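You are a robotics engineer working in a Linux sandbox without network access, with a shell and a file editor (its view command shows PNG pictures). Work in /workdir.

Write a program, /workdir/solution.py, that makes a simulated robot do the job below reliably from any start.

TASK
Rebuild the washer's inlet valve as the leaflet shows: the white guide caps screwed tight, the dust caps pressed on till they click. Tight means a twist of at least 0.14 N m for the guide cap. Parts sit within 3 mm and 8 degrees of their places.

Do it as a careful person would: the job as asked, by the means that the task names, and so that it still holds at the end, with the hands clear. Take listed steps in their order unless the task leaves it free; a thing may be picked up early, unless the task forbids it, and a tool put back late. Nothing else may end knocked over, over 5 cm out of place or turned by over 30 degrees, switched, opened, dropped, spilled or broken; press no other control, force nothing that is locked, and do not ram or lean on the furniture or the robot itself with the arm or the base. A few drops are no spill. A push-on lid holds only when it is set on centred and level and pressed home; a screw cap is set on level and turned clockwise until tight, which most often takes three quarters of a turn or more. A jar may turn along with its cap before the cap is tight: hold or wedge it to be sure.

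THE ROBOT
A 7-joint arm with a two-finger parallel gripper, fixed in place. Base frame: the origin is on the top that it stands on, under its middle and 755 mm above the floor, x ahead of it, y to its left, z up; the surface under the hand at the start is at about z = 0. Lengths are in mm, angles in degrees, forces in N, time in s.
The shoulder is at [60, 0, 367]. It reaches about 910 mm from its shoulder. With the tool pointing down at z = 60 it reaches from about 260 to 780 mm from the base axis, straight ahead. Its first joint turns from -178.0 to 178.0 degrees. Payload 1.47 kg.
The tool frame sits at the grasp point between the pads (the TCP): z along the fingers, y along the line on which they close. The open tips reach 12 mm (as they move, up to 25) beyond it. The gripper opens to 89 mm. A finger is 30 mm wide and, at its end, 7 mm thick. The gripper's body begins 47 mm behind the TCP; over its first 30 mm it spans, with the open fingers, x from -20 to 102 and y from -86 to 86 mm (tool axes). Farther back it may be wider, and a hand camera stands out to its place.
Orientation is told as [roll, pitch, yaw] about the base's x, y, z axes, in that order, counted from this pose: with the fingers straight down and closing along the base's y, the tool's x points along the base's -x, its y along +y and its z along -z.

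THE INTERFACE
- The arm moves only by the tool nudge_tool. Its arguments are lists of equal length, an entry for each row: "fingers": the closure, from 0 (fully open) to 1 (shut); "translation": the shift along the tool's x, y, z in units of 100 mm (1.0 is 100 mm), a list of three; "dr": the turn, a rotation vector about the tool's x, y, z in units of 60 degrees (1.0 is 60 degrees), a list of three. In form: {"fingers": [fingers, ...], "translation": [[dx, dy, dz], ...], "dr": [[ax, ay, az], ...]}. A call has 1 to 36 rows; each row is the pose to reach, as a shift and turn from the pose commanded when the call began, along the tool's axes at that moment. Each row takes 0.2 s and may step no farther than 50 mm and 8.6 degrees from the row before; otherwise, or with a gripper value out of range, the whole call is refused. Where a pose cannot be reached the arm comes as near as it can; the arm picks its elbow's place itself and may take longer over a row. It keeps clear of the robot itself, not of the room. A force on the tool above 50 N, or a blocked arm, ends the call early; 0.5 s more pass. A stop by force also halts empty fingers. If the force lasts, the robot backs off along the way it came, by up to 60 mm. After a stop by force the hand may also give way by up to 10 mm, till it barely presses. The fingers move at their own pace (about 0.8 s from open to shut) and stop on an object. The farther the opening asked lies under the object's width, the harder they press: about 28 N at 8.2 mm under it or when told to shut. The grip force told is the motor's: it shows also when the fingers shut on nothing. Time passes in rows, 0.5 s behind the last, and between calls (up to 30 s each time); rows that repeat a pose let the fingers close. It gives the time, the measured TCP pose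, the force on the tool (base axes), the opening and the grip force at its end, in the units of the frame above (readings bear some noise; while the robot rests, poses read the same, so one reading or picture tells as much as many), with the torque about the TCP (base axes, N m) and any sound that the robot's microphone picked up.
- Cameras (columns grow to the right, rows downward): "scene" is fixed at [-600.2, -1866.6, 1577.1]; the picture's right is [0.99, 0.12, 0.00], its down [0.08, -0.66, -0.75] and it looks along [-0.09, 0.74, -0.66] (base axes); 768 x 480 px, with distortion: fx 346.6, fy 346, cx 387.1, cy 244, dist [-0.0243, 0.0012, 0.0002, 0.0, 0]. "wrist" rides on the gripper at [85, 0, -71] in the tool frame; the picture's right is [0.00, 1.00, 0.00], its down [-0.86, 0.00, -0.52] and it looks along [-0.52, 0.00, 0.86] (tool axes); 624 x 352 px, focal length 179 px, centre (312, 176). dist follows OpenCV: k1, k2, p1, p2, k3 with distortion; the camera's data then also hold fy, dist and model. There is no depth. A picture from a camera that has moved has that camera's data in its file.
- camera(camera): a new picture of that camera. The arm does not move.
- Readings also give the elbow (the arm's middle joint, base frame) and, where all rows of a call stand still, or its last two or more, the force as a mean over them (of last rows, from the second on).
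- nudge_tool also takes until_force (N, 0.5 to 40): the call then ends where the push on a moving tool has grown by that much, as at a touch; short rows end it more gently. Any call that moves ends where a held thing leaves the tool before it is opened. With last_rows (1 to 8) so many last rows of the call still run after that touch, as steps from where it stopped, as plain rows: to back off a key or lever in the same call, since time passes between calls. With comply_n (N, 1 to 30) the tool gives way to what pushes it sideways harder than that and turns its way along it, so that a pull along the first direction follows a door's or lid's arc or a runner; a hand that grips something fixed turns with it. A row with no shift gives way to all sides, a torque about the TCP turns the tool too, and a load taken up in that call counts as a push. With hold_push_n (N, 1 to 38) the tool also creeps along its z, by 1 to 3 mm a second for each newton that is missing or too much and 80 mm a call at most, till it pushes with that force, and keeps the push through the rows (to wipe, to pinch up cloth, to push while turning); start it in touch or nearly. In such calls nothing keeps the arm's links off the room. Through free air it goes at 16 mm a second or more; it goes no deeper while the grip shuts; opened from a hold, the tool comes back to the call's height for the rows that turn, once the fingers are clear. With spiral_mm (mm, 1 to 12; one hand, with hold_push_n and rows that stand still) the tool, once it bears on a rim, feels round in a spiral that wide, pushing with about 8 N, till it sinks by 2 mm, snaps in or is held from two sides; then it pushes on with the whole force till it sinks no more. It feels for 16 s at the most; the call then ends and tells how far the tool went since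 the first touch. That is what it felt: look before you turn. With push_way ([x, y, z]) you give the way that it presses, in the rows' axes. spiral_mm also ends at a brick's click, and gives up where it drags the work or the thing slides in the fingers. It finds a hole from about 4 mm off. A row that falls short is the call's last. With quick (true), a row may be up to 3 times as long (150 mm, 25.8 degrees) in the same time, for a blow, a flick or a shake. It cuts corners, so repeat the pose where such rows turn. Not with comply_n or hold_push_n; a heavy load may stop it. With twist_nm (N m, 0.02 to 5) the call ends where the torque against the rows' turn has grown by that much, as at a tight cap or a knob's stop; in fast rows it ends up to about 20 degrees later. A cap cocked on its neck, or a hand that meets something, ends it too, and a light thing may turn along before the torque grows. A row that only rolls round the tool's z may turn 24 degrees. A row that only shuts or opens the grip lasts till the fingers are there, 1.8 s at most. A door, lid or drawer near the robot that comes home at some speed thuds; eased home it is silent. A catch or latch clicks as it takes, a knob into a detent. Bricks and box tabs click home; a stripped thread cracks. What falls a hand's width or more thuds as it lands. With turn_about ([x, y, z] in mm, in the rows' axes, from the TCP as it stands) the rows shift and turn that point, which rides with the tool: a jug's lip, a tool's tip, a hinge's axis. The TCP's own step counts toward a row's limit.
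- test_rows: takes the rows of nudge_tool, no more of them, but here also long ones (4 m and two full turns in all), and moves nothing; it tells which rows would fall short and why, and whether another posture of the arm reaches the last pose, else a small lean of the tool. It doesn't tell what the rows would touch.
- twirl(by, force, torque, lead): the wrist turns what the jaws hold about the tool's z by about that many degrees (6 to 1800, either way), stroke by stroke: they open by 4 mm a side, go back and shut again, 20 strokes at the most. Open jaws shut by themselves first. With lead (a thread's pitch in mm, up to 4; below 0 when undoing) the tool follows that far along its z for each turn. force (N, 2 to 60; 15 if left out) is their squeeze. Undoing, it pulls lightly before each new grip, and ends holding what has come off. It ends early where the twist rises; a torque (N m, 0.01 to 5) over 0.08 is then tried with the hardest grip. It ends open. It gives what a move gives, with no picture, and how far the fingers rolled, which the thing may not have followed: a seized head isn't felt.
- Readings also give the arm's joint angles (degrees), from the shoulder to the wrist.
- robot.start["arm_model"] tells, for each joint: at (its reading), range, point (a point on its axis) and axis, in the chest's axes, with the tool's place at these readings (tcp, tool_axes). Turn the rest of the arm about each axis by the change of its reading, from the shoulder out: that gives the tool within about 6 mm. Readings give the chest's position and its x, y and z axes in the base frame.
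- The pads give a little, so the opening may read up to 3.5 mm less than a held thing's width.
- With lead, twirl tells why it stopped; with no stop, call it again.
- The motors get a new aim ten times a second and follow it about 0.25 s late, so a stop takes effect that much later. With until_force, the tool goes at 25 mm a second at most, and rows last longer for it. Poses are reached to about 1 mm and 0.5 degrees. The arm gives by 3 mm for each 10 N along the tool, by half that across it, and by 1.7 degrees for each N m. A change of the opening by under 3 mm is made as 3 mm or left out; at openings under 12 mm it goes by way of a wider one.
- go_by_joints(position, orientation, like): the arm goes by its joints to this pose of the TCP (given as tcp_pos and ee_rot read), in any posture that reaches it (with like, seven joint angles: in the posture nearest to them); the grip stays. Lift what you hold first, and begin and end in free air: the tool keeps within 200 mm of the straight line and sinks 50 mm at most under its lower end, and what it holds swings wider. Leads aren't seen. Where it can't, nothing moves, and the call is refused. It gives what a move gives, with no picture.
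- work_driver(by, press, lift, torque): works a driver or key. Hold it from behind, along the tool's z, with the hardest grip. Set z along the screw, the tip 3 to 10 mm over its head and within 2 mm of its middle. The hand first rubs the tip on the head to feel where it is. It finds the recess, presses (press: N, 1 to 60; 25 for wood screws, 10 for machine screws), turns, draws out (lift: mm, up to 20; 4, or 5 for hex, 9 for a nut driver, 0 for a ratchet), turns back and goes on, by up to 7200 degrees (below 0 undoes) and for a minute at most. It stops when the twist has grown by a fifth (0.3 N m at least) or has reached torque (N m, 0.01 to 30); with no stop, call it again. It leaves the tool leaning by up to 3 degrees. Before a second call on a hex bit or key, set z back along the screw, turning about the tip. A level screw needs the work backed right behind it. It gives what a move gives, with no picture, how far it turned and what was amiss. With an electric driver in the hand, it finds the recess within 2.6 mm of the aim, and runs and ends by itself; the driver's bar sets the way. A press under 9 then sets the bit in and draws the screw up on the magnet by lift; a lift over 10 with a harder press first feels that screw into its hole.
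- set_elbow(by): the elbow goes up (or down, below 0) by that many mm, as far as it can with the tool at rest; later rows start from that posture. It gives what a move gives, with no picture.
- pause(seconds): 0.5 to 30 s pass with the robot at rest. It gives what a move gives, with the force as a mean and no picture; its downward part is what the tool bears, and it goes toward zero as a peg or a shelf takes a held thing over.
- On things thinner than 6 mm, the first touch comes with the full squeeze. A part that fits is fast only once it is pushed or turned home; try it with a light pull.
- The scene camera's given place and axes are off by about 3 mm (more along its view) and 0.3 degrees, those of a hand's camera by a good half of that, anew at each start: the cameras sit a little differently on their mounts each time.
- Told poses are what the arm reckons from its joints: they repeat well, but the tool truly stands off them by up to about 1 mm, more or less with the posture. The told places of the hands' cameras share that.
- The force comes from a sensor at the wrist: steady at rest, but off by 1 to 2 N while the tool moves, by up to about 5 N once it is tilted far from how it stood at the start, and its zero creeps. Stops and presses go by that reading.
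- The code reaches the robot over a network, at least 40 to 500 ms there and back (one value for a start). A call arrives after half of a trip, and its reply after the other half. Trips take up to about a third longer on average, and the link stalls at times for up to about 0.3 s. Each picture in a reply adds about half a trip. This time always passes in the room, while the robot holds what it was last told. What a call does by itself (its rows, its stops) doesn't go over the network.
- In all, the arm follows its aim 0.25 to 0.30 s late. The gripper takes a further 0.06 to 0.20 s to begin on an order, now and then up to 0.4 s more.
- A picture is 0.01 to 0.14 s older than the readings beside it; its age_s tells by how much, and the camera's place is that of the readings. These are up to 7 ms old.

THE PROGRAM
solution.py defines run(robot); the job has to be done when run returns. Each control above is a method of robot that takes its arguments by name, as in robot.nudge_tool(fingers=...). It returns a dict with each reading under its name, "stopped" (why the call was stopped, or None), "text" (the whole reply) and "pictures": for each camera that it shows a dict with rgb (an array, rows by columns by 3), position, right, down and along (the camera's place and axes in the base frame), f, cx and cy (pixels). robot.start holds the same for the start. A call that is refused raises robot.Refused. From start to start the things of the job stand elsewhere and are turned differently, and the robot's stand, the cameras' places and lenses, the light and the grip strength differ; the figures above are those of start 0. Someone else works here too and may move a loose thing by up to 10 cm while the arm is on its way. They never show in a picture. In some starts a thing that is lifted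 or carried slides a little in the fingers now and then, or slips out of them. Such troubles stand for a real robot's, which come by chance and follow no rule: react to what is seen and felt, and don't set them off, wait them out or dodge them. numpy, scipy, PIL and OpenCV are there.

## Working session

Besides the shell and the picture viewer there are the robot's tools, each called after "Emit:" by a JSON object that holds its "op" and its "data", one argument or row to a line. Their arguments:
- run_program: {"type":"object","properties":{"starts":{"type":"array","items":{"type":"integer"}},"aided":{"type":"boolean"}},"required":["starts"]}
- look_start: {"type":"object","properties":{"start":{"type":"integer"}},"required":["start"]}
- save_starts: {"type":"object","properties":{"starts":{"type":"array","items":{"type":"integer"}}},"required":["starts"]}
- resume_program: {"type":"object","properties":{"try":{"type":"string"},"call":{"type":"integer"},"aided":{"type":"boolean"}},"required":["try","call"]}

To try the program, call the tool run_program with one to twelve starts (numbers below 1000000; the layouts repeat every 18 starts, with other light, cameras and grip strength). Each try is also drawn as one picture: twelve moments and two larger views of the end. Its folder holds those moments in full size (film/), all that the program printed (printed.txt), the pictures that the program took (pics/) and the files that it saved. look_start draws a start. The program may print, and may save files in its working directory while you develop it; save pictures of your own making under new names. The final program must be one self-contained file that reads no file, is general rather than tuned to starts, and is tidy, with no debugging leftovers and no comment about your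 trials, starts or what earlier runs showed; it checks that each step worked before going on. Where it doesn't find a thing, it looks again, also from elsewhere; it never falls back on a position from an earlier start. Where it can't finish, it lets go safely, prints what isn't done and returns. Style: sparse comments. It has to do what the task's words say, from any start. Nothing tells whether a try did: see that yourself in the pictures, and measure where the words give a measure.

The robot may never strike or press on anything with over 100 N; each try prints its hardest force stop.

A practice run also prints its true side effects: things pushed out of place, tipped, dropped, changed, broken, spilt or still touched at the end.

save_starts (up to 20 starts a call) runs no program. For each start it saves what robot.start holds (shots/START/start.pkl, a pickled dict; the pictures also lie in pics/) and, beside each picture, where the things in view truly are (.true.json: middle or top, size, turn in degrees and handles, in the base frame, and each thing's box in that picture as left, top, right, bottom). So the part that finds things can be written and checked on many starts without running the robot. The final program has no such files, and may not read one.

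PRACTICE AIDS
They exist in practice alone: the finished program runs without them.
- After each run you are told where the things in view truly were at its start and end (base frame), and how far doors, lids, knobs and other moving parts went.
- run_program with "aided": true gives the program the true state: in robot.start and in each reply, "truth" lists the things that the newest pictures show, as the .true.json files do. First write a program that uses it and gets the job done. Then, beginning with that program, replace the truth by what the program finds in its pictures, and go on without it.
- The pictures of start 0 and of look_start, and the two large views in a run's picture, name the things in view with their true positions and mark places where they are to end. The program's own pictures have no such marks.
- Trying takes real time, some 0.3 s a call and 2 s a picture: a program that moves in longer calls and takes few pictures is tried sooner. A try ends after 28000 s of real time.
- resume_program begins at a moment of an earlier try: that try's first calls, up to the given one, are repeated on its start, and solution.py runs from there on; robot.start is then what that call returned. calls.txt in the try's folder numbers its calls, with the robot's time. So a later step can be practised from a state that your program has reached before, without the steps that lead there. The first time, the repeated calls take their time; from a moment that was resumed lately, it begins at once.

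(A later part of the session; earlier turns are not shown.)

View /workdir/runs/019_start53/film.png

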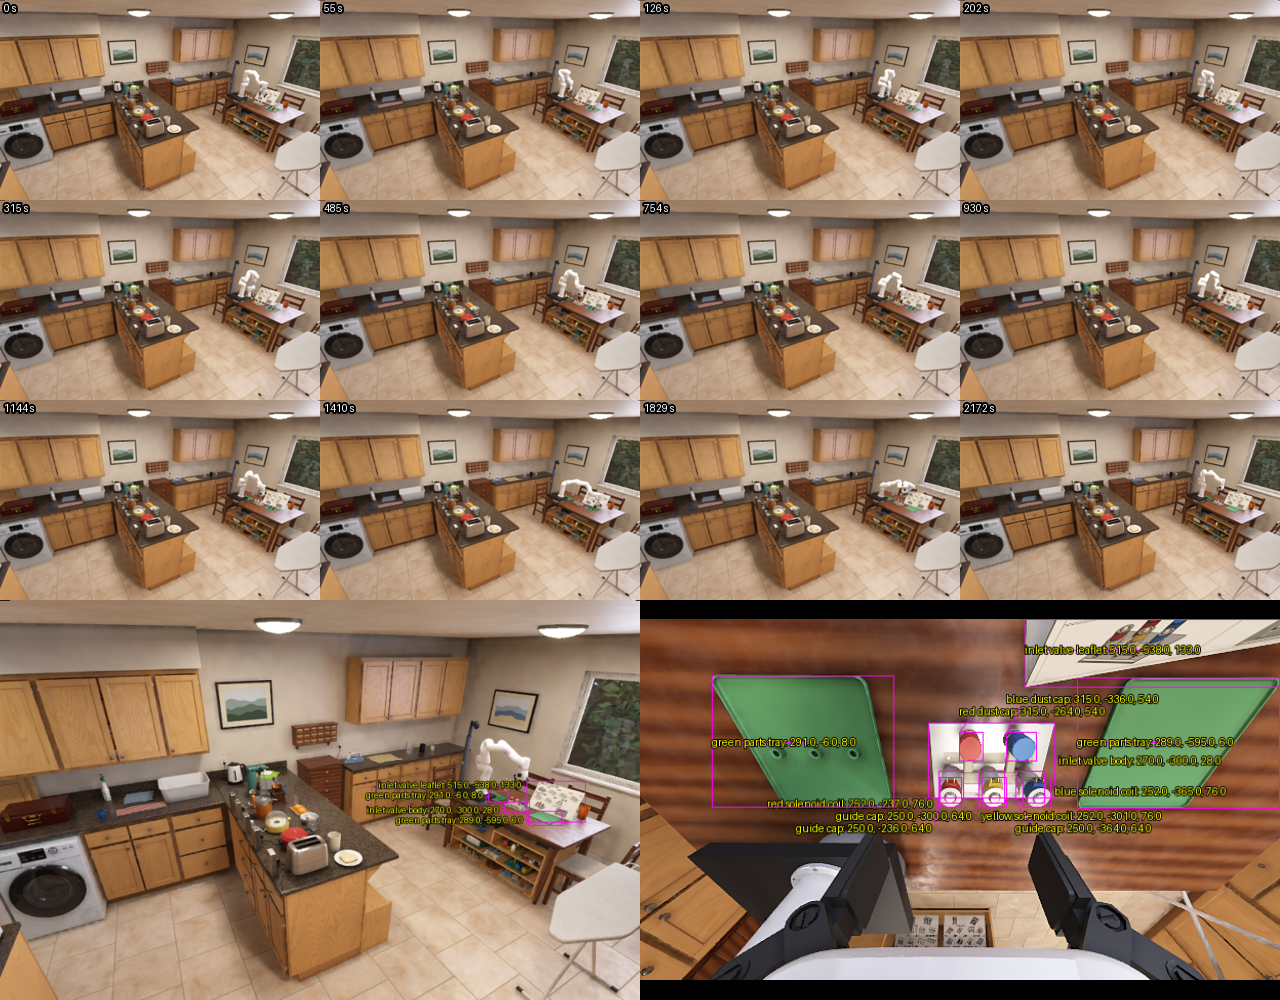

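```bash
cd /workdir; ls; wc -l src/*.py; cat src/d_arm.py
```

```text
__pycache__
build.sh
dev
pics
runs
shots
solution.py
src
src_v14
src_v16
start0
v
   45 src/a_head.py
  198 src/b_shapes.py
  181 src/c_vision.py
  176 src/d_arm.py
  769 src/e_job.py
 1369 total
# ---------------------------------------------------------------- arm

OPEN = 88.8
SHOULDER = np.array([60.0, 0.0, 0.0])


class Setback(Exception):
    """Something went wrong that another attempt may put right."""


class Stuck(Exception):
    """The job can't be finished."""


def radius(at):
    return norm((at - SHOULDER)[:2])


def bearing(at):
    return math.degrees(math.atan2(at[1], at[0] - SHOULDER[0]))


def wrist_angle(tool):
    """About where the last joint stands in this pose."""
    return wrap(180 + bearing(tool.at) - angles(tool.axes)[2])


def outward(at, z, farthest=math.inf):
    """A point at height z over at, but far enough from the shoulder to be reached."""
    return (SHOULDER + (at - SHOULDER) * np.clip(radius(at), 230, farthest) / radius(at)) * [1, 1, 0] + z * UP


def lean_for(*places):
    """Close to its base the arm only reaches with the fingers leaning toward it."""
    return float(np.clip(0.14 * (250 - min(map(radius, places))), 0, 16))


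class Arm:
    """Moves by nudges, and keeps count of the commanded pose that they start from."""

    def __init__(self, robot):
        self.robot, self.reply = robot, robot.start
        self.aim, self.opening = self.tool, min(self.gap, OPEN)
        self.loaded, self.clicks = False, 0

    @property
    def tool(self):
        axes = Rotation.from_euler('xyz', self.reply['ee_rot'], degrees=True).as_matrix() @ DOWN
        return Pose(np.array(self.reply['tcp_pos'], float), axes)

    @property
    def gap(self):
        return self.reply['finger_gap']

    @property
    def force(self):
        return np.array(self.reply['force'], float)

    @property
    def joints(self):
        return self.reply['joint angles']

    @property
    def holding(self):
        return self.reply['finger_force'] > 1 and self.gap > 1.2

    def move(self, at=None, axes=None, gap=None, step=40, sweep=8, rest=1, **guards):
        """Goes straight to the pose, by rows of at most step mm and sweep degrees. False if it was stopped."""
        at, axes = self.aim.at if at is None else at, self.aim.axes if axes is None else axes
        if gap is not None:
            self.opening, self.loaded = min(gap, OPEN), False
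        while True:
            start = self.aim
            shift = start.local(at)
            spin = spin_of(start.axes.T @ axes)
            count = max(1, math.ceil(max(norm(shift) / step, norm(spin) / sweep) - 1e-6))
            shares = np.minimum(np.arange(1, count + rest + 1) / count, 1)[:36]
            self.reply = self.robot.nudge_tool(fingers=[1 - self.opening / OPEN] * len(shares),
                                               translation=np.outer(shares, shift / 100).tolist(),
                                               dr=np.outer(shares, spin / 60).tolist(), **guards)
            self.clicks += 'snap' in self.reply['text']
            stopped, share = self.reply['stopped'], shares[-1]
            if stopped:
                share = start.local(self.tool.at) @ shift / (shift @ shift + 1e-9)
            self.aim = Pose(start.world(share * shift),
                            start.axes @ Rotation.from_rotvec(share * spin, degrees=True).as_matrix())
            if stopped and "row's line" not in self.reply['text']:
                self.aim = self.tool
            if stopped and ('limit' in stopped or 'block' in stopped):
                raise Setback('the hand met something')
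            if stopped or share == 1:
                return not stopped

    def take(self, gap):
        self.move(gap=gap, rest=2)
        self.loaded = self.holding
        if not self.loaded:
            raise Setback('the fingers did not get hold of it')

    def mind(self):
        if self.loaded and not self.holding:
            raise Setback('it slipped out of the fingers')

    def lift(self, by, step=15, **guards):
        return self.move(self.aim.at + by * UP, step=step, rest=0, **guards)

    def feel_down(self, to, step=1.2):
        """Goes down to this height, unless it touches something on the way. True if it did."""
        return not self.move(np.r_[self.aim.at[:2], to], step=step, rest=0, until_force=3.5)

    def bear_down(self):
        """Presses down with 5 to 25 N."""
        for _ in range(8):
            if not 5 < self.force[2] < 25:
                self.move(self.aim.at + (0.5 if self.force[2] > 5 else -0.8) * UP)

    def roll(self, by, sink=0.0, sweep=24, **guards):
        """Rolls round the tool's z (clockwise from above), sinking by that many mm a turn."""
        parts = max(1, math.ceil(abs(by) / 170))
        return all(self.move(self.aim.at - sink * by / parts / 360 * UP, self.aim.axes @ turn('z', by / parts),
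                             sweep=sweep, rest=0, **guards) for _ in range(parts))

    def travel(self, goal, level, gap=None):
        """Up to the level, across and round the base, and down to the goal."""
        over = outward(goal.at, max(level, goal.at[2]))
        legs = [outward(self.aim.at, level)] if self.aim.at[2] < level - 1 else []
        line = np.linspace((legs or [self.aim.at])[0], over, 6)[1:-1]
        for at in legs + [outward(at, at[2]) for at in line if radius(at) < 215]:
            self.move(at, step=25, rest=0)
            self.mind()
        if abs(wrist_angle(self.aim) + wrap(wrist_angle(goal) - wrist_angle(self.aim))) > 180:
            self.roll(-self.joints[6])
        self.move(over, goal.axes, gap, step=30, rest=0)
        self.mind()
        self.go(goal)

    def go(self, goal):
        """Goes to the pose, warily if that is low down, and makes up for what the count has drifted."""
        guard = {'until_force': 10} if goal.at[2] < min(self.aim.at[2] - 3, 130) else {}
        there = self.move(goal.at, goal.axes, step=20, **guard)
        if there and norm(self.tool.at - goal.at) > 1.3:
            self.aim = self.tool
            self.move(goal.at, goal.axes)
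        self.mind()
        if not there:
            raise Setback('the hand met something')

    def reaches(self, goal):
        """Whether the arm gets down to this pose from above."""
        unwound = Pose(self.aim.at, self.aim.axes @ turn('z', -self.joints[6]))
        rows = [self.aim.holds(pose) for pose in (unwound, Pose(outward(goal.at, 135), goal.axes), goal)]
        text = self.robot.test_rows(fingers=[0] * len(rows), translation=[(row.at / 100).tolist() for row in rows],
                                    dr=[(spin_of(row.axes) / 60).tolist() for row in rows])['text']
        note('reaches', goal.at, angles(goal.axes), text[:300])  # DBG
        return abs(wrist_angle(goal)) < 165 and 'short' not in text

    def unfold(self, goal):
        """Goes to the pose by the joints, with the elbow on top; this also sets the count right."""
        if abs(self.joints[2]) > 50 and self.aim.at[2] < 240:
            high = Pose(outward(self.aim.at, 250) + [20, 0, 0], self.aim.axes)
            self.move(high.at)
            self.by_joints(high)
            self.go(goal)
        else:
            self.by_joints(goal)

    def by_joints(self, goal):
        try:
            self.reply = self.robot.go_by_joints(position=goal.at.tolist(), orientation=angles(goal.axes).tolist(),
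                                                 like=[bearing(goal.at), 0, 0, 150, 0, 35, wrist_angle(goal)])
            self.aim = self.tool if self.reply['stopped'] else goal
        except self.robot.Refused:
            note('refused', goal.at)  # DBG
            self.go(goal)
```

```bash
cd /workdir; cat src/e_job.py
```

```text
# ---------------------------------------------------------------- the parts

@dataclass(frozen=True, eq=False)
class Kind:
    name: str
    shape: list
    usual: float            # how well a plain view of it matches
    width: float            # between the fingers
    grip: float             # height of the finger tips above its foot
    mouth: float            # height of its foot where it may first touch the valve,
    rest: float             # where it comes to rest,
    home: float             # and where it ends
    period: int = 0         # the turn after which it looks the same, unless it is round
    across: int = 270       # the hand's yaw, counted from the part's
    squeeze: float = 9
    lies: tuple = (90,)     # its tilts once it has fallen over,
    waist: float = 17       # how far from its foot the fingers must then bear,
    pads: float = 17        # and where their middle goes

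    @property
    def height(self):
        return max(piece.top for piece in self.shape)

    @property
    def girth(self):
        return 2 * self.shape[0].r

    @property
    def core(self):
        return [piece for piece in self.shape if isinstance(piece, Round)]


diaphragm = Kind('diaphragm', DIAPHRAGM, 0.65, 14, 9.5, 45.3, 40, 40, squeeze=4.5, lies=(104,), waist=9, pads=19.5)
plunger = Kind('plunger', PLUNGER, 0.33, 9, 16, 56, 47, 47, waist=23, pads=14.5)
guide_cap = Kind('guide cap', GUIDE_CAP, 0.6, 38, 13, 77, 40.3, 34, lies=(90, 112))
coils = [Kind(f'{c} coil', coil(c), 0.5, 31, 10, 94, 62, 62, 360) for c in ('red', 'yellow', 'blue')]
screen = Kind('screen', SCREEN, 0.45, 3, 14, 56, 46, 46, 180, 180, lies=(90, 118), waist=6)
dust_caps = [Kind(f'{c} dust cap', dust_cap(c), 0.65, 32, 19, 68, 35, 34) for c in ('red', 'blue')]

STEPS = ([(kind, seat) for kind in (diaphragm, plunger, guide_cap) for seat in SEATS[::-1]] + list(zip(coils, SEATS))
         + [(screen, inlet) for inlet in INLETS] + list(zip(dust_caps, INLETS)))
RECHECKS = list(zip(coils, SEATS))      # the coils sit loosely, so later work may turn them
TIGHT = 0.14
PITCH = 2
TRAY_FLOOR = 5
LEVEL = 150


@dataclass(eq=False)
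class Part:
    kind: Kind
    shape: list
    pose: Pose
    score: float = 1.0

    @property
    def middle(self):
        return self.pose.world(self.kind.height / 2 * UP)

    @property
    def stands(self):
        return self.pose.tilt < 8

    @property
    def fallen(self):
        return self.pose.tilt > 45

    @property
    def points(self):
        return rims(self.shape, self.pose)

    def meets(self, other):
        return norm(self.middle - other.middle) < 17

    def refine(self, view, reach):
        """Corrects the pose by this view, and tells how well it matches."""
        turns = self.kind is screen or not self.stands
        poses = [Pose(self.middle, turn('z', by)).carries(self.pose.shifted(-self.middle))
                 for by in (range(-15, 16, 5) if turns else [0])]
        pose, score = max((locate(view, self.shape, pose, reach) for pose in poses), key=lambda found: found[1])
        self.pose = settle(view, self.shape, pose, turns)
        return score

    def above(self, tool):
        """The tool raised till the fingers are clear of the part."""
        return tool.shifted(max(12, self.points[:, 2].max() + 8 - lowest(tool, self.kind.width)) * UP)

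    def lookout(self, tool):
        """The tool raised to where it has a close view of the part."""
        return tool.shifted(max(35, self.above(tool).at[2] - tool.at[2]) * UP)


def as_laid_out(kind):
    """Such a part as it is laid out, on a floor at the origin."""
    shape = kind.core if kind in coils else kind.shape + [HOLDER] * (kind is plunger)
    return [Part(kind, shape, upright(0, 0, 0, yaw)) for yaw in (range(-90, 90, 30) if kind is screen else [-90])]


def as_dropped(kind):
    """The other ways in which it may come to rest there."""
    tilts = [turn('z', heading) @ turn('y', tilt) @ turn('z', roll) for tilt in kind.lies
             for heading in range(0, 180 if kind in (plunger, *coils, *dust_caps) else 360, 15)
             for roll in (range(0, 180, 45 if tilt == 90 else 90) if kind is screen else [0])]
    tilts += [turn('z', heading) @ turn('y', 17) for heading in range(0, 360, 45) if kind.width > 25]
    tilts += [DOWN] * (kind in (diaphragm, *dust_caps)) + [np.eye(3)] * (kind is plunger)
    shape = FALLEN_SCREEN if kind is screen else kind.core
    parts = [Part(kind, shape, Pose(-kind.height / 2 * axes[:, 2], axes)) for axes in tilts]
    return [replace(part, pose=part.pose.shifted(-part.points[:, 2].min() * UP)) for part in parts]


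def top_grasp(part, yaw, lean=0.0, aside=0.0):
    axes = part.pose.axes @ hand(yaw - part.pose.yaw, lean)
    return Pose(part.pose.world(part.kind.grip * UP) - axes @ [aside, 0, tip(part.kind.width)], axes)


def top_grasps(part, goal):
    """Ways to take a standing part and bring it to the goal: the tool's pose, the opening, and how awkward it is."""
    kind = part.kind
    plain = part.pose.yaw + kind.across if kind.period else 180
    turns = (0, -9, 9, -18, 18) if kind in coils else (0, 180) if kind is screen else range(-90, 91, 15)
    best = max(lean_for(part.pose.at), lean_for(goal))
    leans = {best, lean_for(part.pose.at), 0, -20 * (radius(part.pose.at) > 680)}
    for by, lean, spare, aside in product(turns, leans, (14, 8), (0, -8, 8)):
        cost = 0.004 * abs(by) + 0.1 * (best - lean) + 0.15 * (14 - spare) + 0.12 * abs(aside)
        yield top_grasp(part, plain + by, lean, aside), kind.width + spare, cost


def side_grasps(part, leans=(0, -15, 15)):
    """The same for a fallen part: by its sides so that it can be stood up, or else by its ends."""
    kind, axis, floor = part.kind, part.pose.axes[:, 2], part.points[:, 2].min()
    heading = math.degrees(math.atan2(axis[1], axis[0]))
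    waist, centre = (part.pose.world(up * UP) for up in (kind.waist, kind.pads))
    if part.pose.tilt > 150:
        ways = [(yaw, 0, 0, kind.girth, waist, waist) for yaw in range(90, 271, 45)]
    else:
        ways = [(heading + by, lean, aside, kind.girth, waist, centre)
                for by in (0, 180) for lean in leans for aside in (0, -9, 9)]
        ways += [(heading + by, 2 * lean, aside, kind.height, part.middle, part.middle)
                 for by in (90, 270, 78, 102, 258, 282) for lean in leans for aside in (0, -8, 8, -13, 13)]
    toward = turn('z', bearing(part.middle))
    slants = {0, lean_for(part.middle) - 20 * (radius(part.middle) > 680)}
    for (yaw, lean, aside, width, held_at, over), slant, depth, spare in product(ways, slants, (7, 3), (14, 8)):
        axes = toward @ turn('y', slant) @ toward.T @ hand(yaw, lean)
        tool = Pose(over - axes @ [aside, 0, tip(width)] - depth * UP, axes)
        tool = tool.shifted(max(0, floor + 0.7 - lowest(tool, width)) * UP)
        across, _, along = tool.local(held_at)
        bite = tip(width) - along
        cost = 0.04 * righting(tool.holds(part.pose))[0] + 0.15 * (21 - min(bite, 7) - spare) + 0.05 * abs(slant)
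        if bite > 1 and abs(across) < 14:
            yield tool, width + spare, cost + 0.05 * (abs(aside) + abs(wrap(yaw - heading, 90))) + 0.01 * abs(lean)


def righting(own, most=75):
    """The least tilt at which a part held like this can be set down, and the hand's lean for that."""
    options = [(Pose(own.at, hand(0, lean) @ own.axes).tilt, lean) for lean in range(-most, 36)]
    return min(options, key=lambda option: option[0] + 0.1 * abs(option[1]))


def coil_yaw(view, part):
    """The coil's pose, turned to where the colour of its terminal block stands out."""
    block = [(x, 17.4, 18) for x in range(-8, 9)] + [(x, y, 18) for x in (-8, -7, 7, 8) for y in (15.6, 16.5)]
    beside = [(x, y, 18) for x in (-10.8, -9.8, 9.8, 10.8) for y in (15.6, 16.5, 17.4)]
    poses = [part.pose.carries(upright(0, 0, 0, yaw)) for yaw in range(360)]
    on, off = (view.tint(part.shape[0].colour, np.array([pose.world(points) for pose in poses]))
               for points in (block, beside))
    return poses[uniform_filter1d(on - off, 5, mode='wrap').argmax()]


def right_way_round(view, part):
    """The dust cap's pose, by whether the end that faces the camera is dark within its rim."""
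    cap, pose = part.shape[0], part.pose
    at_top = pose.local(view.camera.at)[2] > cap.hi / 2
    rings = pose.world([cap.ring(r, cap.hi * at_top, np.linspace(0, 2 * np.pi, 25)) for r in (6, 14.3)])
    within, rim = np.median(sample(view.rgb.max(2), view.project(rings)), axis=1)
    note('mouth', within / rim, at_top)  # DBG
    return pose.carries(Pose(cap.hi * UP, DOWN)) if (within < 0.8 * rim) == at_top else pose


# ---------------------------------------------------------------- the job

class Job:
    def __init__(self, robot):
        self.robot, self.arm = robot, Arm(robot)
        self.mount = np.zeros(6)
        self.todo = STEPS + RECHECKS
        self.posts = {**{seat: [SEAT] for seat in SEATS}, **{inlet: [INLET] for inlet in INLETS}}
        self.valve = None
        self.trays, self.holders, self.stock, self.misses = [], [], [], []
        self.dropped = {}
        self.held = self.taken_from = None

    # ------------------------------------------------------------ finding the valve

    @property
    def valve_shape(self):
        return [PLATE] + [piece.moved(*post, 0) for post, pieces in self.posts.items() for piece in pieces]

    def is_on(self, kind, post):
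        return kind.shape[0].moved(0, 0, kind.home) in self.posts[post]

    def look(self):
        view = View(self.robot.camera(camera='wrist')['pictures']['wrist'], self.arm.tool, self.arm.gap, self.mount)
        if self.held:
            view.in_the_way.append((self.held.shape, self.arm.tool.carries(self.held.pose)))
        return view

    def look_from(self, x, y, z=LEVEL):
        goal = Pose(outward(np.array([x, y, z], float), z, 670), hand(180))
        self.arm.travel(goal, min(z, LEVEL), None if self.held else OPEN)
        if z > LEVEL or norm(goal.at - self.valve.at) > 270:
            self.arm.unfold(goal)
        return self.look()

    def look_down_on(self, part):
        """A view with the camera straight above the part."""
        over = np.r_[part.middle[:2], max(120, part.middle[2] + 56)]
        options = [Pose(over - LENS[0] * hand(yaw)[:, 0], hand(yaw)) for yaw in (180, 270, 90)]
        self.arm.travel(min(options, key=lambda tool: max(abs(radius(tool.at) - 470), 230)), over[2], OPEN)
        return self.look()

    def spot_valve(self, view, x, y):
        """The best pose of the valve round (x, y), found by the pattern of its five posts."""
        groups = {}
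        for post, pieces in self.posts.items():
            groups.setdefault(tuple(piece for piece in pieces if isinstance(piece, Round)), []).append(post)
        maps = {}
        for rounds, posts in groups.items():
            xs, ys, scores = view.scan(rounds, upright(x, y, 0), (180, 300), 2)
            maps.update(dict.fromkeys(posts, np.float32(maximum_filter(scores, 3))))
        guesses = []
        for yaw in range(-180, 180, 2):
            total = sum(cv2.warpAffine(scores, np.c_[np.eye(2), -(turn('z', yaw)[:2, :2] @ post)[::-1] / 2],
                                       scores.shape[::-1]) for post, scores in maps.items())
            i, j = np.unravel_index(total.argmax(), total.shape)
            guesses.append((total[i, j], xs[i], ys[j], yaw))
        poses = [settle(view, self.valve_shape, upright(x, y, 0, yaw), True) for _, x, y, yaw in sorted(guesses)[-8:]]
        return max(poses, key=lambda pose: view.match(self.valve_shape, pose)[0])

    def track_valve(self, view):
        """Corrects the valve's pose by this view; false if it isn't there."""
        shape = self.valve_shape
        pose, _ = max((locate(view, shape, self.valve.shifted(0, yaw), 8, 1) for yaw in (0, -3, 3)), key=lambda f: f[1])
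        pose = settle(view, shape, settle(view, shape, pose, True), True)
        found = view.match(shape, pose, tinted=False)[0] > 0.27
        note('valve', pose.at[:2], pose.yaw, view.match(shape, pose, tinted=False)[0])  # DBG
        if found:
            self.valve = pose
        return found

    def find_valve(self):
        for x, y in ((300, -250), (300, -50), (300, -450), (380, -250)):
            overview = self.look_from(x, y, 250)
            self.valve = self.spot_valve(overview, x, y)
            note('spotted', self.valve.at, self.valve.yaw)  # DBG
            if self.track_valve(self.look_from(self.valve.at[0] + 20, self.valve.at[1])):
                return overview
        raise Stuck('the valve is not in sight')

    def find_trays(self, view):
        xs, ys = np.arange(60, 560, 4.0), np.arange(-850, 350, 4.0)
        green = cv2.blur(view.floor('green', xs, ys, TRAY_FLOOR), (55, 55), borderType=cv2.BORDER_CONSTANT)
        for _, x, y in peaks(xs, ys, green, 150, 0.3):
            if all(math.dist((x, y), tray.at[:2]) > 150 for tray in self.trays):
                self.trays.append(upright(x, y, 0))

    def begin(self):
        """Finds the valve and the trays, and from several views of the valve how the camera sits on the hand."""
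        arm = self.arm
        arm.move(np.r_[np.minimum(arm.aim.at[:2], (380, -200)), 330])
        arm.by_joints(Pose(np.array([300.0, -250, 250]), hand(180)))
        views = [self.find_valve()]
        self.find_trays(views[0])
        for y in (0, -500):
            if len(self.trays) < 2:
                self.find_trays(self.look_from(300, y, 250))
        if not self.trays:
            raise Stuck('no tray is in sight')
        arm.travel(Pose(outward(self.valve.at, 120), hand(180)), 120)
        views.append(self.look())
        for by in (-80, 160, 80):
            arm.roll(by)
            views.append(self.look())
        arm.roll(-160)
        surveys = [self.look_from(tray.at[0] + 20, tray.at[1]) for tray in self.trays]
        views += surveys

        def place(x):
            for view in views:
                view.remount(x[3:])
            return upright(x[0], x[1], 0, x[2])

        x = fit(views, self.valve_shape, place, np.r_[self.valve.at[:2], self.valve.yaw, self.mount],
                [5, 5, 5, 3, 3, 3, 0.5, 0.5, 0.5], (6, 5, 4, 3, 2.5, 2, 1.5, 1.25, 1, 1))
        self.valve, self.mount = place(x), x[3:]
        note('calibration', x, [view.match(self.valve_shape, self.valve)[0] for view in views])  # DBG
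        rim = [replace(TRAY, rim_only=True)]
        self.trays = [settle(view, rim, locate(view, rim, tray, 16, 1)[0], True)
                      for view, tray in zip(surveys, self.trays)]
        note('trays', [(tray.at, tray.yaw) for tray in self.trays])  # DBG
        for view, tray in zip(surveys, self.trays):
            self.take_stock(view, *tray.at[:2])

    # ------------------------------------------------------------ finding the parts

    def floor_under(self, view, at):
        """The height of the plate, tray or table round this point, and whether look-alikes abound there."""
< truncated lines 307-473 >
...ol.local(part.middle)[1], 0])
        self.held, self.taken_from = Part(kind, kind.shape, own), arm.aim

    def sight_coil(self, part, reach):
        view = self.look_down_on(part)
        self.sight(view, part, reach)
        part.pose = coil_yaw(view, part)
        note('coil yaw', part.pose.yaw, self.valve.yaw if part.pose.at[2] > 20 else -90)  # DBG

    def pick(self, part, goal=None):
        """Lifts the part. If it is meant for a goal, another part that is in the way is put aside first."""
        try:
            if part.kind in coils and not part.fallen:
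                self.sight_coil(part, 10)
            grasps = side_grasps(part) if part.fallen else top_grasps(part, part.pose.at if goal is None else goal)
            tool, gap, blocker = self.choose(part, grasps)
            if blocker and goal is not None:
                self.pick(blocker)
                self.put_aside()
                raise Setback(f'a {blocker.kind.name} was in its way')
            self.grip(part, tool, gap)
        except Setback:
            self.misses.append((part.kind, part.middle))
            raise
        self.stock = [other for other in self.stock if other is not part]
        self.misses = [(kind, at) for kind, at in self.misses if norm(at - part.middle) > 100]
        self.holders += [part.pose] * (HOLDER in part.shape)
        self.arm.lift(22, step=10)
        self.arm.mind()

    def let_go(self):
        kind, self.held = self.held.kind, None
        self.arm.move(gap=self.arm.gap + 12)
        self.arm.lift(kind.height - kind.grip + 10)

    def set_down(self, tool, yaw=None):
        """Lets go of the held part at this pose, and leans the hand only over the spot if its yaw is given."""
        high = Pose(outward(tool.at, 160), tool.axes if yaw is None else hand(yaw))
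        self.arm.travel(high, 160)
        self.arm.travel(tool.shifted(22 * UP), 160)
        self.arm.feel_down(tool.at[2] - 2)
        self.let_go()
        self.arm.move(high.at)
        self.arm.move(axes=high.axes)

    def put_aside(self):
        """Sets the held part on the table next to a tray, as upright as the hand can."""
        held, gap = self.held, self.arm.gap + 12
        points = np.concatenate([self.fixtures()] + [part.points for part in self.stock])
        spots = [tray.at + [ahead, math.copysign(out, tray.at[1] - self.valve.at[1]), 0] for tray in self.trays
                 for ahead, out in product((155, 105, 55), range(0, 241, 40)) if max(ahead, out) > 150]
        options, leans = [], {righting(held.pose, most) for most in (75, 60)}
        for spot, yaw, (tilt, lean) in product(spots, range(90, 271, 45), leans):
            tool = Pose(np.zeros(3), hand(yaw, lean))
            part = Part(held.kind, held.kind.core, tool.carries(held.pose))
            tool.at = spot - np.r_[part.middle[:2], min(part.points[:, 2].min(), lowest(tool, gap) - 1)]
            room = min(clearance(tool, gap, points), np.linalg.norm(points - spot, axis=1).min() - 20, 25)
            if room > 3 and norm(spot) < 700:
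                cost = tilt - room + 0.02 * abs(yaw - 180) + 0.01 * norm(spot - self.arm.aim.at)
                options.append((cost, spot, tool, yaw))
        for _, spot, tool, yaw in sorted(options, key=lambda option: option[0]):
            if self.arm.reaches(tool):
                note('ASIDE', spot, angles(tool.axes), tool.carries(held.pose).tilt, tool.carries(held.pose).at[2])  # DBG
                self.set_down(tool, yaw)
                self.stock.append(Part(held.kind, held.kind.core, upright(*spot), 0.7))
                self.dropped[held.kind] = spot
                return
        self.set_down(self.taken_from)

    # ------------------------------------------------------------ setting in

    def tool_for(self, post, height):
        """The tool's pose that holds the part upright over the post, with its foot at this height."""
        kind, own = self.held.kind, self.held.pose
        axes = self.valve.axes @ own.axes.T
        if not kind.period:
            axes = turn('z', self.valve.yaw + kind.across - angles(axes)[2]) @ axes
        elif abs(wrap(angles(axes)[2] - 170)) > 90:
            axes = turn('z', kind.period) @ axes
        return Pose(self.valve.world([*post, height]) - axes @ own.at, axes)

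    @property
    def foot(self):
        return self.arm.tool.world(self.held.pose.at)[2]

    def check_hold(self, view):
        """Notes how far the part has slid or swung in the fingers."""
        held, tool = self.held, self.arm.tool
        del view.in_the_way[1:]
        pad = np.array([0, 0, tip(self.arm.gap) - 5])
        slides = np.array([(x, 0, z) for x in np.arange(-5, 5.1, 0.5) for z in np.arange(-3, 12, 0.5)])
        slight = slides[np.abs(slides).max(1) <= 1.5]
        best = max(view.match(held.shape, tool.carries(held.pose), slight @ tool.axes.T).max() + 0.12, 0.4)
        note('in hand', view.match(held.shape, tool.carries(held.pose), slight @ tool.axes.T).max())  # DBG
        for own in [Pose(pad, turn('y', swing)).carries(held.pose.shifted(-pad)) for swing in range(-20, 21, 4)]:
            scores = view.match(held.shape, tool.carries(own), slides @ tool.axes.T)
            if scores.max() > best:
                best, held.pose = scores.max(), own.shifted(slides[scores.argmax()])
                note('SLID', scores.max(), spin_of(own.axes @ DOWN), slides[scores.argmax()])  # DBG

    def carry(self, post):
        kind = self.held.kind
        clear = max(65, *(piece.top for piece in self.valve_shape)) + 14
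        self.arm.travel(self.tool_for(post, kind.mouth + (12 if kind.mouth > 70 else 22)),
                        self.tool_for(post, clear).at[2])
        view = self.look()
        if not self.track_valve(view):
            self.find_valve()
            raise Setback('the valve was not where it was seen')
        if kind is not screen:
            self.check_hold(view)

    def insert(self, post):
        """Lowers the held part till it rests, and feels round for the way where it catches."""
        arm, kind = self.arm, self.held.kind
        arm.go(self.tool_for(post, kind.mouth + 7))
        free, bottom = arm.force, self.tool_for(post, kind.rest - 7).at
        deepest, centre, tries = math.inf, bottom[:2], 0
        while tries < 25:
            touched = arm.feel_down(bottom[2])
            arm.mind()
            note('down', self.foot, arm.aim.at[:2] - bottom[:2], arm.force - free)  # DBG
            if not touched:
                raise Setback('it met no seat')
            tries += 1
            if self.foot < kind.rest + (1.3 if tries < 5 else 2.5 if kind.rest < 45 else 6):
                return
            if self.foot < deepest - 1:
                deepest, tries = self.foot, 0
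                centre = arm.aim.at[:2] + np.clip(0.15 * (arm.force - free)[:2], -0.6, 0.6)
            aside = 0.45 * math.sqrt(tries) * turn('z', 137.5 * tries)[:2, 0]
            arm.move(np.r_[centre + aside, arm.aim.at[2] + 2 * (tries > 0)])
        raise Setback('it would not go in')

    # ------------------------------------------------------------ making fast

    def screw(self, part, post):
        """Screws the guide cap down till it is well tight, bearing on it so that the valve stays put."""
        arm, kind, turned, firm = self.arm, guide_cap, 0, 0
        arm.travel(part.above(top_grasp(part, 180)), 135, kind.width + 9)
        for _ in range(8):
            height = max(kind.home, kind.rest - PITCH * turned / 360) + kind.grip + tip(kind.width)
            arm.move(self.valve.world([*post, height + 1.5]), hand(angles(arm.aim.axes)[2]), step=15, rest=0)
            arm.roll(-125 - arm.joints[6])
            arm.take(kind.width - kind.squeeze)
            arm.lift(-1.5)
            arm.bear_down()
            before = angles(arm.tool.axes)[2]
            free = arm.roll(250, PITCH, 20 if turned < 700 else 10, twist_nm=0.1)
            turned += (before - angles(arm.tool.axes)[2] + 10) % 360 - 10
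            note('  stroke', turned, arm.reply['wrist_torque'], arm.force, arm.tool.at - arm.aim.at, [round(j) for j in arm.joints])  # DBG
            while not free and firm < 10 and arm.joints[6] < 160:
                arm.bear_down()
                arm.move(axes=arm.aim.axes @ turn('z', 2))
                turned += 2
                twist = arm.reply['wrist_torque'][2]
                firm += (twist > 1.4 * TIGHT) + 10 * (twist > 2.4 * TIGHT)
                note('  step', arm.reply['wrist_torque'], arm.force, arm.tool.at - arm.aim.at)  # DBG
            arm.move(gap=kind.width + 9)
            if firm >= 10:
                note('screwed', turned)  # DBG
                arm.lift(kind.height - kind.grip + 10)
                arm.roll(-arm.joints[6])
                return
        raise Stuck('a guide cap would not get tight')

    def press(self, kind, post, most):
        """Presses on the part with shut fingers till it clicks, or with this force at the most."""
        arm, clicks = self.arm, self.arm.clicks
        axes = hand(180, lean_for(self.valve.world([*post, 0])) / 2)
        top = self.valve.world([*post, kind.home + kind.height]) - axes[:, 2] * tip(0)
        arm.move(gap=0)
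        arm.travel(Pose(top + 25 * UP, axes), 135)
        free = arm.force[2]
        arm.feel_down(top[2] - 4)
        while arm.force[2] - free < most and arm.clicks == clicks and arm.aim.at[2] > top[2] - 16:
            arm.move(arm.aim.at - (1.5 if 10 < most - arm.force[2] + free else 0.7) * UP, step=1)
        note('pressed', arm.force, arm.tool.at[2] - top[2], arm.clicks - clicks)  # DBG
        arm.lift(25)

    def align(self, part, post):
        """Turns the coil on its stem till its terminals face the inlets. True if they do."""
        for _ in range(4):
            self.sight_coil(part, 3)
            if abs(wrap(part.pose.yaw - self.valve.yaw)) < 5:
                return True
            note('ALIGN')  # DBG
            self.grip(part, *self.choose(part, top_grasps(part, part.pose.at))[:2])
            tool = self.tool_for(post, part.kind.home + 1)
            self.arm.move(tool.at, tool.axes)
            self.let_go()
        return False

    def inspect(self, kind, post):
        """The part as it sits on its post, if it is there."""
        view = self.look_from(self.valve.at[0] + 20, self.valve.at[1], 135)
        if not self.track_valve(view):
            self.find_valve()
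            view = self.look()
        view.in_the_way.append((self.valve_shape, self.valve))
        home = Pose(self.valve.world([*post, kind.home]), self.valve.axes)
        ups = np.arange(-2, kind.mouth - kind.home + 2, 0.25)
        scores = view.match(kind.shape[1:] if kind is screen else kind.core, home, ups[:, None] * UP)
        note('check', scores.max(), ups[scores.argmax()])  # DBG
        if scores.max() > 0.42 * kind.usual:
            return Part(kind, kind.core if kind in coils else kind.shape, home.shifted(ups[scores.argmax()] * UP))
        return None

    def fasten(self, part, post, clicks):
        """Screws, presses or turns the part home. True if it then sits as it should."""
        kind = part.kind
        if kind in coils:
            return part.pose.at[2] < kind.home + 3 and self.align(part, post)
        if kind is guide_cap:
            if part.pose.at[2] > kind.rest + 4:
                return False
            self.screw(part, post)
            seen = self.inspect(kind, post)
            if not seen or seen.pose.at[2] > kind.home + 3:
                raise Stuck('a guide cap is tight but not down on its seat')
            return True
        if kind in dust_caps:
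            for _ in range(2):
                if self.arm.clicks == clicks and part.pose.at[2] < kind.home + 15:
                    self.press(kind, post, 40)
            return self.arm.clicks > clicks and self.inspect(kind, post) is not None
        for most in (4, 10):
            if part and part.pose.at[2] > kind.home + 1.9:
                self.press(kind, post, most)
                part = self.inspect(kind, post)
        return part is not None and part.pose.at[2] < kind.home + 3

    # ------------------------------------------------------------ the steps

    def fit_part(self, kind, post):
        note('=====', kind.name, post)  # DBG
        clicks, tries = self.arm.clicks, 0
        for attempt in range(16):
            try:
                if self.held and tries > 1:
                    self.put_aside()
                if not self.held:
                    part = self.inspect(kind, post) if attempt or self.is_on(kind, post) else None
                    pieces = [piece.moved(0, 0, kind.home) for piece in kind.shape if piece.colour]
                    self.posts[post] = [piece for piece in self.posts[post] if piece not in pieces]
                    if part and self.fasten(part, post, clicks):
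                        self.posts[post] += pieces
                        return
                    if part: note('SITS BADLY', part.pose.at, part.pose.yaw)  # DBG
                    tries, part = math.inf, part or self.find(kind)
                    self.pick(part, self.valve.world([*post, 0]))
                    if not part.stands or righting(self.held.pose)[1] < -10:
                        self.put_aside()
                        raise Setback('it had to be set down for a better hold')
                    tries = 0
                tries += 1
                self.carry(post)
                self.insert(post)
                self.let_go()
            except Setback as setback:
                print(f'Trying the {kind.name} again: {setback}.')
                note('SETBACK', setback)  # DBG
                self.back_off()
        raise Stuck(f'the {kind.name} could not be fitted')

    def back_off(self):
        """Raises the hand off whatever it is at, and lets go of nothing but what is lost already."""
        arm = self.arm
        if self.held and not arm.holding:
            self.dropped[self.held.kind] = (self.taken_from.at + arm.aim.at) / 2
            self.held = None
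        if not self.held:
            arm.move(gap=max(arm.opening, arm.gap + 8))
        arm.lift(max(0, min(45, 135 - arm.aim.at[2]) if radius(arm.aim.at) > 190 else 68 - arm.aim.at[2]))

    def withdraw(self):
        self.back_off()
        if self.held:
            self.set_down(self.taken_from)
        self.arm.travel(Pose(np.array([300.0, -250, 250]), hand(180)), LEVEL, OPEN)


def run(robot):
    job = Job(robot)
    try:
        job.begin()
        while job.todo:
            job.fit_part(*job.todo[0])
            job.todo.pop(0)
        print('The valve is rebuilt.')
    except (Stuck, Setback, robot.Refused) as trouble:
        note('STUCK', trouble)  # DBG
        print(f'Stopped: {trouble}. Not done:', ', '.join(dict.fromkeys(kind.name for kind, _ in job.todo)))
    try:
        job.withdraw()
    except (Setback, robot.Refused) as trouble:
        print(f'The hand could not be drawn clear: {trouble}.')
```

```bash
cd /workdir; sed -n 300,478p src/e_job.py
```

```text
        for view, tray in zip(surveys, self.trays):
            self.take_stock(view, *tray.at[:2])

    # ------------------------------------------------------------ finding the parts

    def floor_under(self, view, at):
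        """The height of the plate, tray or table round this point, and whether look-alikes abound there."""
        if (np.abs(self.valve.local(at)) < PLATE.hi)[:2].all():
            return PLATE.top, True
        ring = HOLDER.ring(24, TRAY_FLOOR, np.linspace(0, 2 * np.pi, 36)) + at * [1, 1, 0]
        green, wood = (view.tint(colour, ring[None])[0] for colour in ('green', 'wood'))
        on_tray = any(np.abs(tray.local(at)[:2]).max() < TRAY.hi[0] for tray in self.trays)
        xs, ys, _ = zip(*(tray.at for tray in self.trays))
        on_leaflet = at[0] > min(xs) + 140 and min(ys) + 90 < at[1] < max(ys) - 90
        return TRAY_FLOOR * (green > 3 * wood or on_tray and 3 * green > wood), on_leaflet or radius(at) < 130

    def matches(self, view, kind, x, y, reach, dropped=False):
        """What looks like such a part round (x, y), laid out or dropped."""
        usual, found = np.clip(kind.usual, 0.45, 0.55) if dropped else kind.usual, []
        for part in (as_dropped if dropped else as_laid_out)(kind):
            part.pose = part.pose.shifted([x, y, TRAY_FLOOR])
            scan = view.scan(part.shape, part.pose, reach, 1.5 if reach > 20 else 1, part.middle if dropped else None)
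            found += [replace(part, pose=Pose(np.r_[at, part.pose.at[2]], part.pose.axes), score=score / usual)
                      for score, *at in peaks(*scan, 8, 0.4 * usual)]
        best = []
        for part in sorted(found, key=lambda part: -part.score):
            if len(best) < 12 and not any(part.meets(other) and part.fallen == other.fallen for other in best):
                best.append(part)
        for part in best:
            ray, (floor, doubtful) = part.middle - view.camera.at, self.floor_under(view, part.middle)
            part.pose = part.pose.shifted(ray / ray[2] * (floor - TRAY_FLOOR))
            if dropped:
                part.score = part.refine(view, 2) / usual - 0.1
            part.score -= doubtful * (0.2 if kind.width > 10 else 0.5)
        return [part for part in best if part.score > 0.5 and view.sees(part.middle[None])[0]]

    def take_stock(self, view, x, y):
        """Lists anew the parts that lie round (x, y)."""
        def enter(parts):
            for part in sorted(parts, key=lambda part: -part.score - 0.3 * (part.kind.width > 10)):
                if view.sees(part.middle[None])[0] and not any(map(part.meets, self.stock)):
                    self.stock.append(part)
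                    view.in_the_way.append((part.shape, part.pose))

        view.in_the_way.append((self.valve_shape, self.valve))
        kinds = dict.fromkeys(kind for kind, post in self.todo if not self.is_on(kind, post))
        known = [part for part in self.stock if abs(part.middle[:2] - (x, y)).max() <= 120]
        self.stock = [part for part in self.stock if part not in known]
        found = [part for kind in kinds for part in self.matches(view, kind, x, y, 120)]
        enter(part for part in found if part.score > 0.9)
        found += [part for kind in kinds if kind in self.dropped for part in self.matches(view, kind, x, y, 120, True)]
        enter(found)
        self.stock += [part for part in known
                       if not any(map(part.meets, self.stock)) and view.sees(part.points).mean() < 0.85]
        note('stock', *[f'{p.kind.name} {p.middle[0]:.0f} {p.middle[1]:.0f} {p.score:.2f}{"" if p.stands else " T%.0f" % p.pose.tilt};' for p in self.stock if abs(p.pose.at[:2] - (x, y)).max() <= 120])  # DBG

    def misses_near(self, part):
        return sum(kind is part.kind and norm(at - part.middle) < 8 for kind, at in self.misses)

    def examine(self, part, least):
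        """Settles from close by how the part lies. False if it turns out to be none."""
        view = self.look_down_on(part)
        view.in_the_way.append((self.valve_shape, self.valve))
        view.in_the_way += [(other.shape, other.pose) for other in self.neighbours(part) if other.score > 0.9]
        found = [seen for fell in (False, True) for seen in self.matches(view, part.kind, *part.middle[:2], 14, fell)]
        for seen in found:
            seen.score -= 0.4 * (seen.kind is plunger and seen.stands)      # a mere dot from above
        seen = max(found, key=lambda seen: seen.score + 0.15 * (seen.fallen and part.fallen), default=None)
        note('examine', part.kind.name, part.middle, part.score, part.pose.tilt, '->', seen and (seen.middle, seen.score, seen.pose.tilt))  # DBG
        if not seen or seen.score < least:
            self.misses += [(part.kind, part.middle)] * 4
            return False
        part.shape, part.pose, part.score = seen.shape, settle(view, seen.shape, seen.pose), seen.score
        if part.kind in dust_caps:
            if part.fallen:
                self.arm.travel(part.lookout(self.choose(part, side_grasps(part, [0]))[0]), 135)
                view = self.look()
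                self.sight(view, part, 10)
            part.pose = right_way_round(view, part)
        return True

    def find(self, kind):
        """Looks for such a part on the trays, then all round them, and at last also for one that has fallen over."""
        def promise(part):
            return part.score - 0.15 * self.misses_near(part)

        def near(spot):
            return sorted((part for part in self.stock if part.kind is kind and self.misses_near(part) < 4
                           and abs(part.middle - spot)[:2].max() <= 120), key=promise, reverse=True)

        def rank(spot):
            return -max([0.6, *map(promise, near(spot))]), norm(spot - self.dropped.get(kind, spot))

        spots = [tray.at for tray in self.trays]
        x, ys = spots[0][0], [y for _, y, _ in spots]
        spots += [np.array([x + by, y, 0]) for y in np.arange(min(ys) - 200, max(ys) + 300, 200) for by in (100, -100)]
        for least in (0.66, 0.55) if kind in self.dropped else (0.66, 0.66, 0.55):
            for spot in sorted((spot for spot in spots if radius(spot) < 850), key=rank):
                self.take_stock(self.look_from(spot[0] + 20, spot[1]), *spot[:2])
                for part in near(spot)[:3]:
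                    if part.score > least and kind not in self.dropped or self.examine(part, least):
                        return part
            self.dropped.setdefault(kind, self.valve.at)
            self.misses = []
        raise Stuck(f'no {kind.name} is in sight')

    # ------------------------------------------------------------ picking up

    def fixtures(self):
        """Points to keep off: the valve, trays and holders, the leaflet that leans beside them, and what is beyond."""
        x, ys = self.trays[0].at[0], [tray.at[1] for tray in self.trays]
        leaflet = [(x + 145 + 0.74 * z, y, z)
                   for y in np.arange(min(ys) + 100, max(ys) - 90, 15) for z in range(0, 270, 15)]
        beyond = [(x + 285, y, z) for y in range(-900, 400, 30) for z in range(0, 160, 30)]
        return np.concatenate([rims(self.valve_shape, self.valve), np.reshape(leaflet + beyond, (-1, 3))]
                              + [rims([TRAY], tray) for tray in self.trays]
                              + [rims([HOLDER], holder) for holder in self.holders])

    def neighbours(self, part):
        return [other for other in self.stock
                if 17 < norm(other.middle - part.middle) < 170 and other.score > 0.55 and self.misses_near(other) < 2]

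    def choose(self, part, grasps):
        """The best grasp in reach: the tool's pose, the opening, and the part that is in its way or view, if any."""
        fixed, own, others = self.fixtures(), part.points, {other: other.points for other in self.neighbours(part)}
        fixed = fixed[np.linalg.norm(fixed - part.middle, axis=1) < 300]
        options = []
        for tool, gap, cost in grasps:
            eye = part.lookout(tool).world(LENS)
            rooms = {other: room_to_shut(tool, gap, points) - 12 * hidden(other.shape, other.pose, eye, own).mean()
                     for other, points in others.items()}
            room = room_to_shut(tool, gap, fixed)
            if room > 1.2:
                blocker = min((other for other in rooms if rooms[other] < 1.2), key=rooms.get, default=None)
                options.append((cost - min([room, *rooms.values()]), tool, gap, blocker))
        options.sort(key=lambda option: option[0])
        unreached, skip = [], 2 * self.misses_near(part)
        for _, tool, gap, blocker in options[skip:] + options[:skip]:
            if not any(np.allclose(tool.axes, axes) for axes in unreached):
                if self.arm.reaches(tool):
                    note('grasp', _, angles(tool.axes), gap, tool.holds(part.pose).at, blocker and blocker.kind.name)  # DBG
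                    return tool, gap, blocker
                unreached.append(tool.axes)
        raise Setback('it is out of reach')

    def sight(self, view, part, reach):
        """Corrects the part's pose by this view."""
        view.in_the_way += [(other.shape, other.pose) for other in self.neighbours(part)]
        for shape in [part.shape] + [PLUNGER] * (HOLDER in part.shape):
            seen = replace(part, shape=shape)
            score = seen.refine(view, reach)
            note('near', part.kind.name, score, seen.pose.at, seen.pose.yaw)  # DBG
            if score > (0.5 if part.middle[2] < 45 else 0.3) * part.kind.usual:
                part.shape, part.pose = shape, seen.pose
                return
        raise Setback('it is not where it was seen')

    def grip(self, part, tool, gap):
        """Takes hold of the part by this grasp, corrected by a close look."""
        arm, kind, hold = self.arm, part.kind, part.pose.holds(tool)
        arm.travel(part.lookout(tool), 135, gap)
        self.sight(self.look(), part, 10)
        tool = part.pose.carries(hold)
        arm.go(part.above(tool))
        if not any(arm.move(tool.at, step=5, until_force=6) for _ in range(2)) and arm.tool.at[2] > tool.at[2] + 2:
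            raise Setback('the fingers met something beside it')
        pose, score = locate(self.look(), part.shape, part.pose, 5)
        note('between', score, pose.at - part.pose.at)  # DBG
        if score > 0.5 * kind.usual and norm(pose.at - part.pose.at) > 3 and part.stands:
            raise Setback('it is not between the fingers')
        arm.take(max(0, kind.width - kind.squeeze))
        if not kind.width - 6 < arm.gap < (gap - 2 if part.fallen else kind.width + 4):
            raise Setback('the fingers shut on something else')
        own = arm.tool.holds(part.pose).shifted([0, -arm.tool.local(part.middle)[1], 0])
        self.held, self.taken_from = Part(kind, kind.shape, own), arm.aim

    def sight_coil(self, part, reach):
        view = self.look_down_on(part)
        self.sight(view, part, reach)
```

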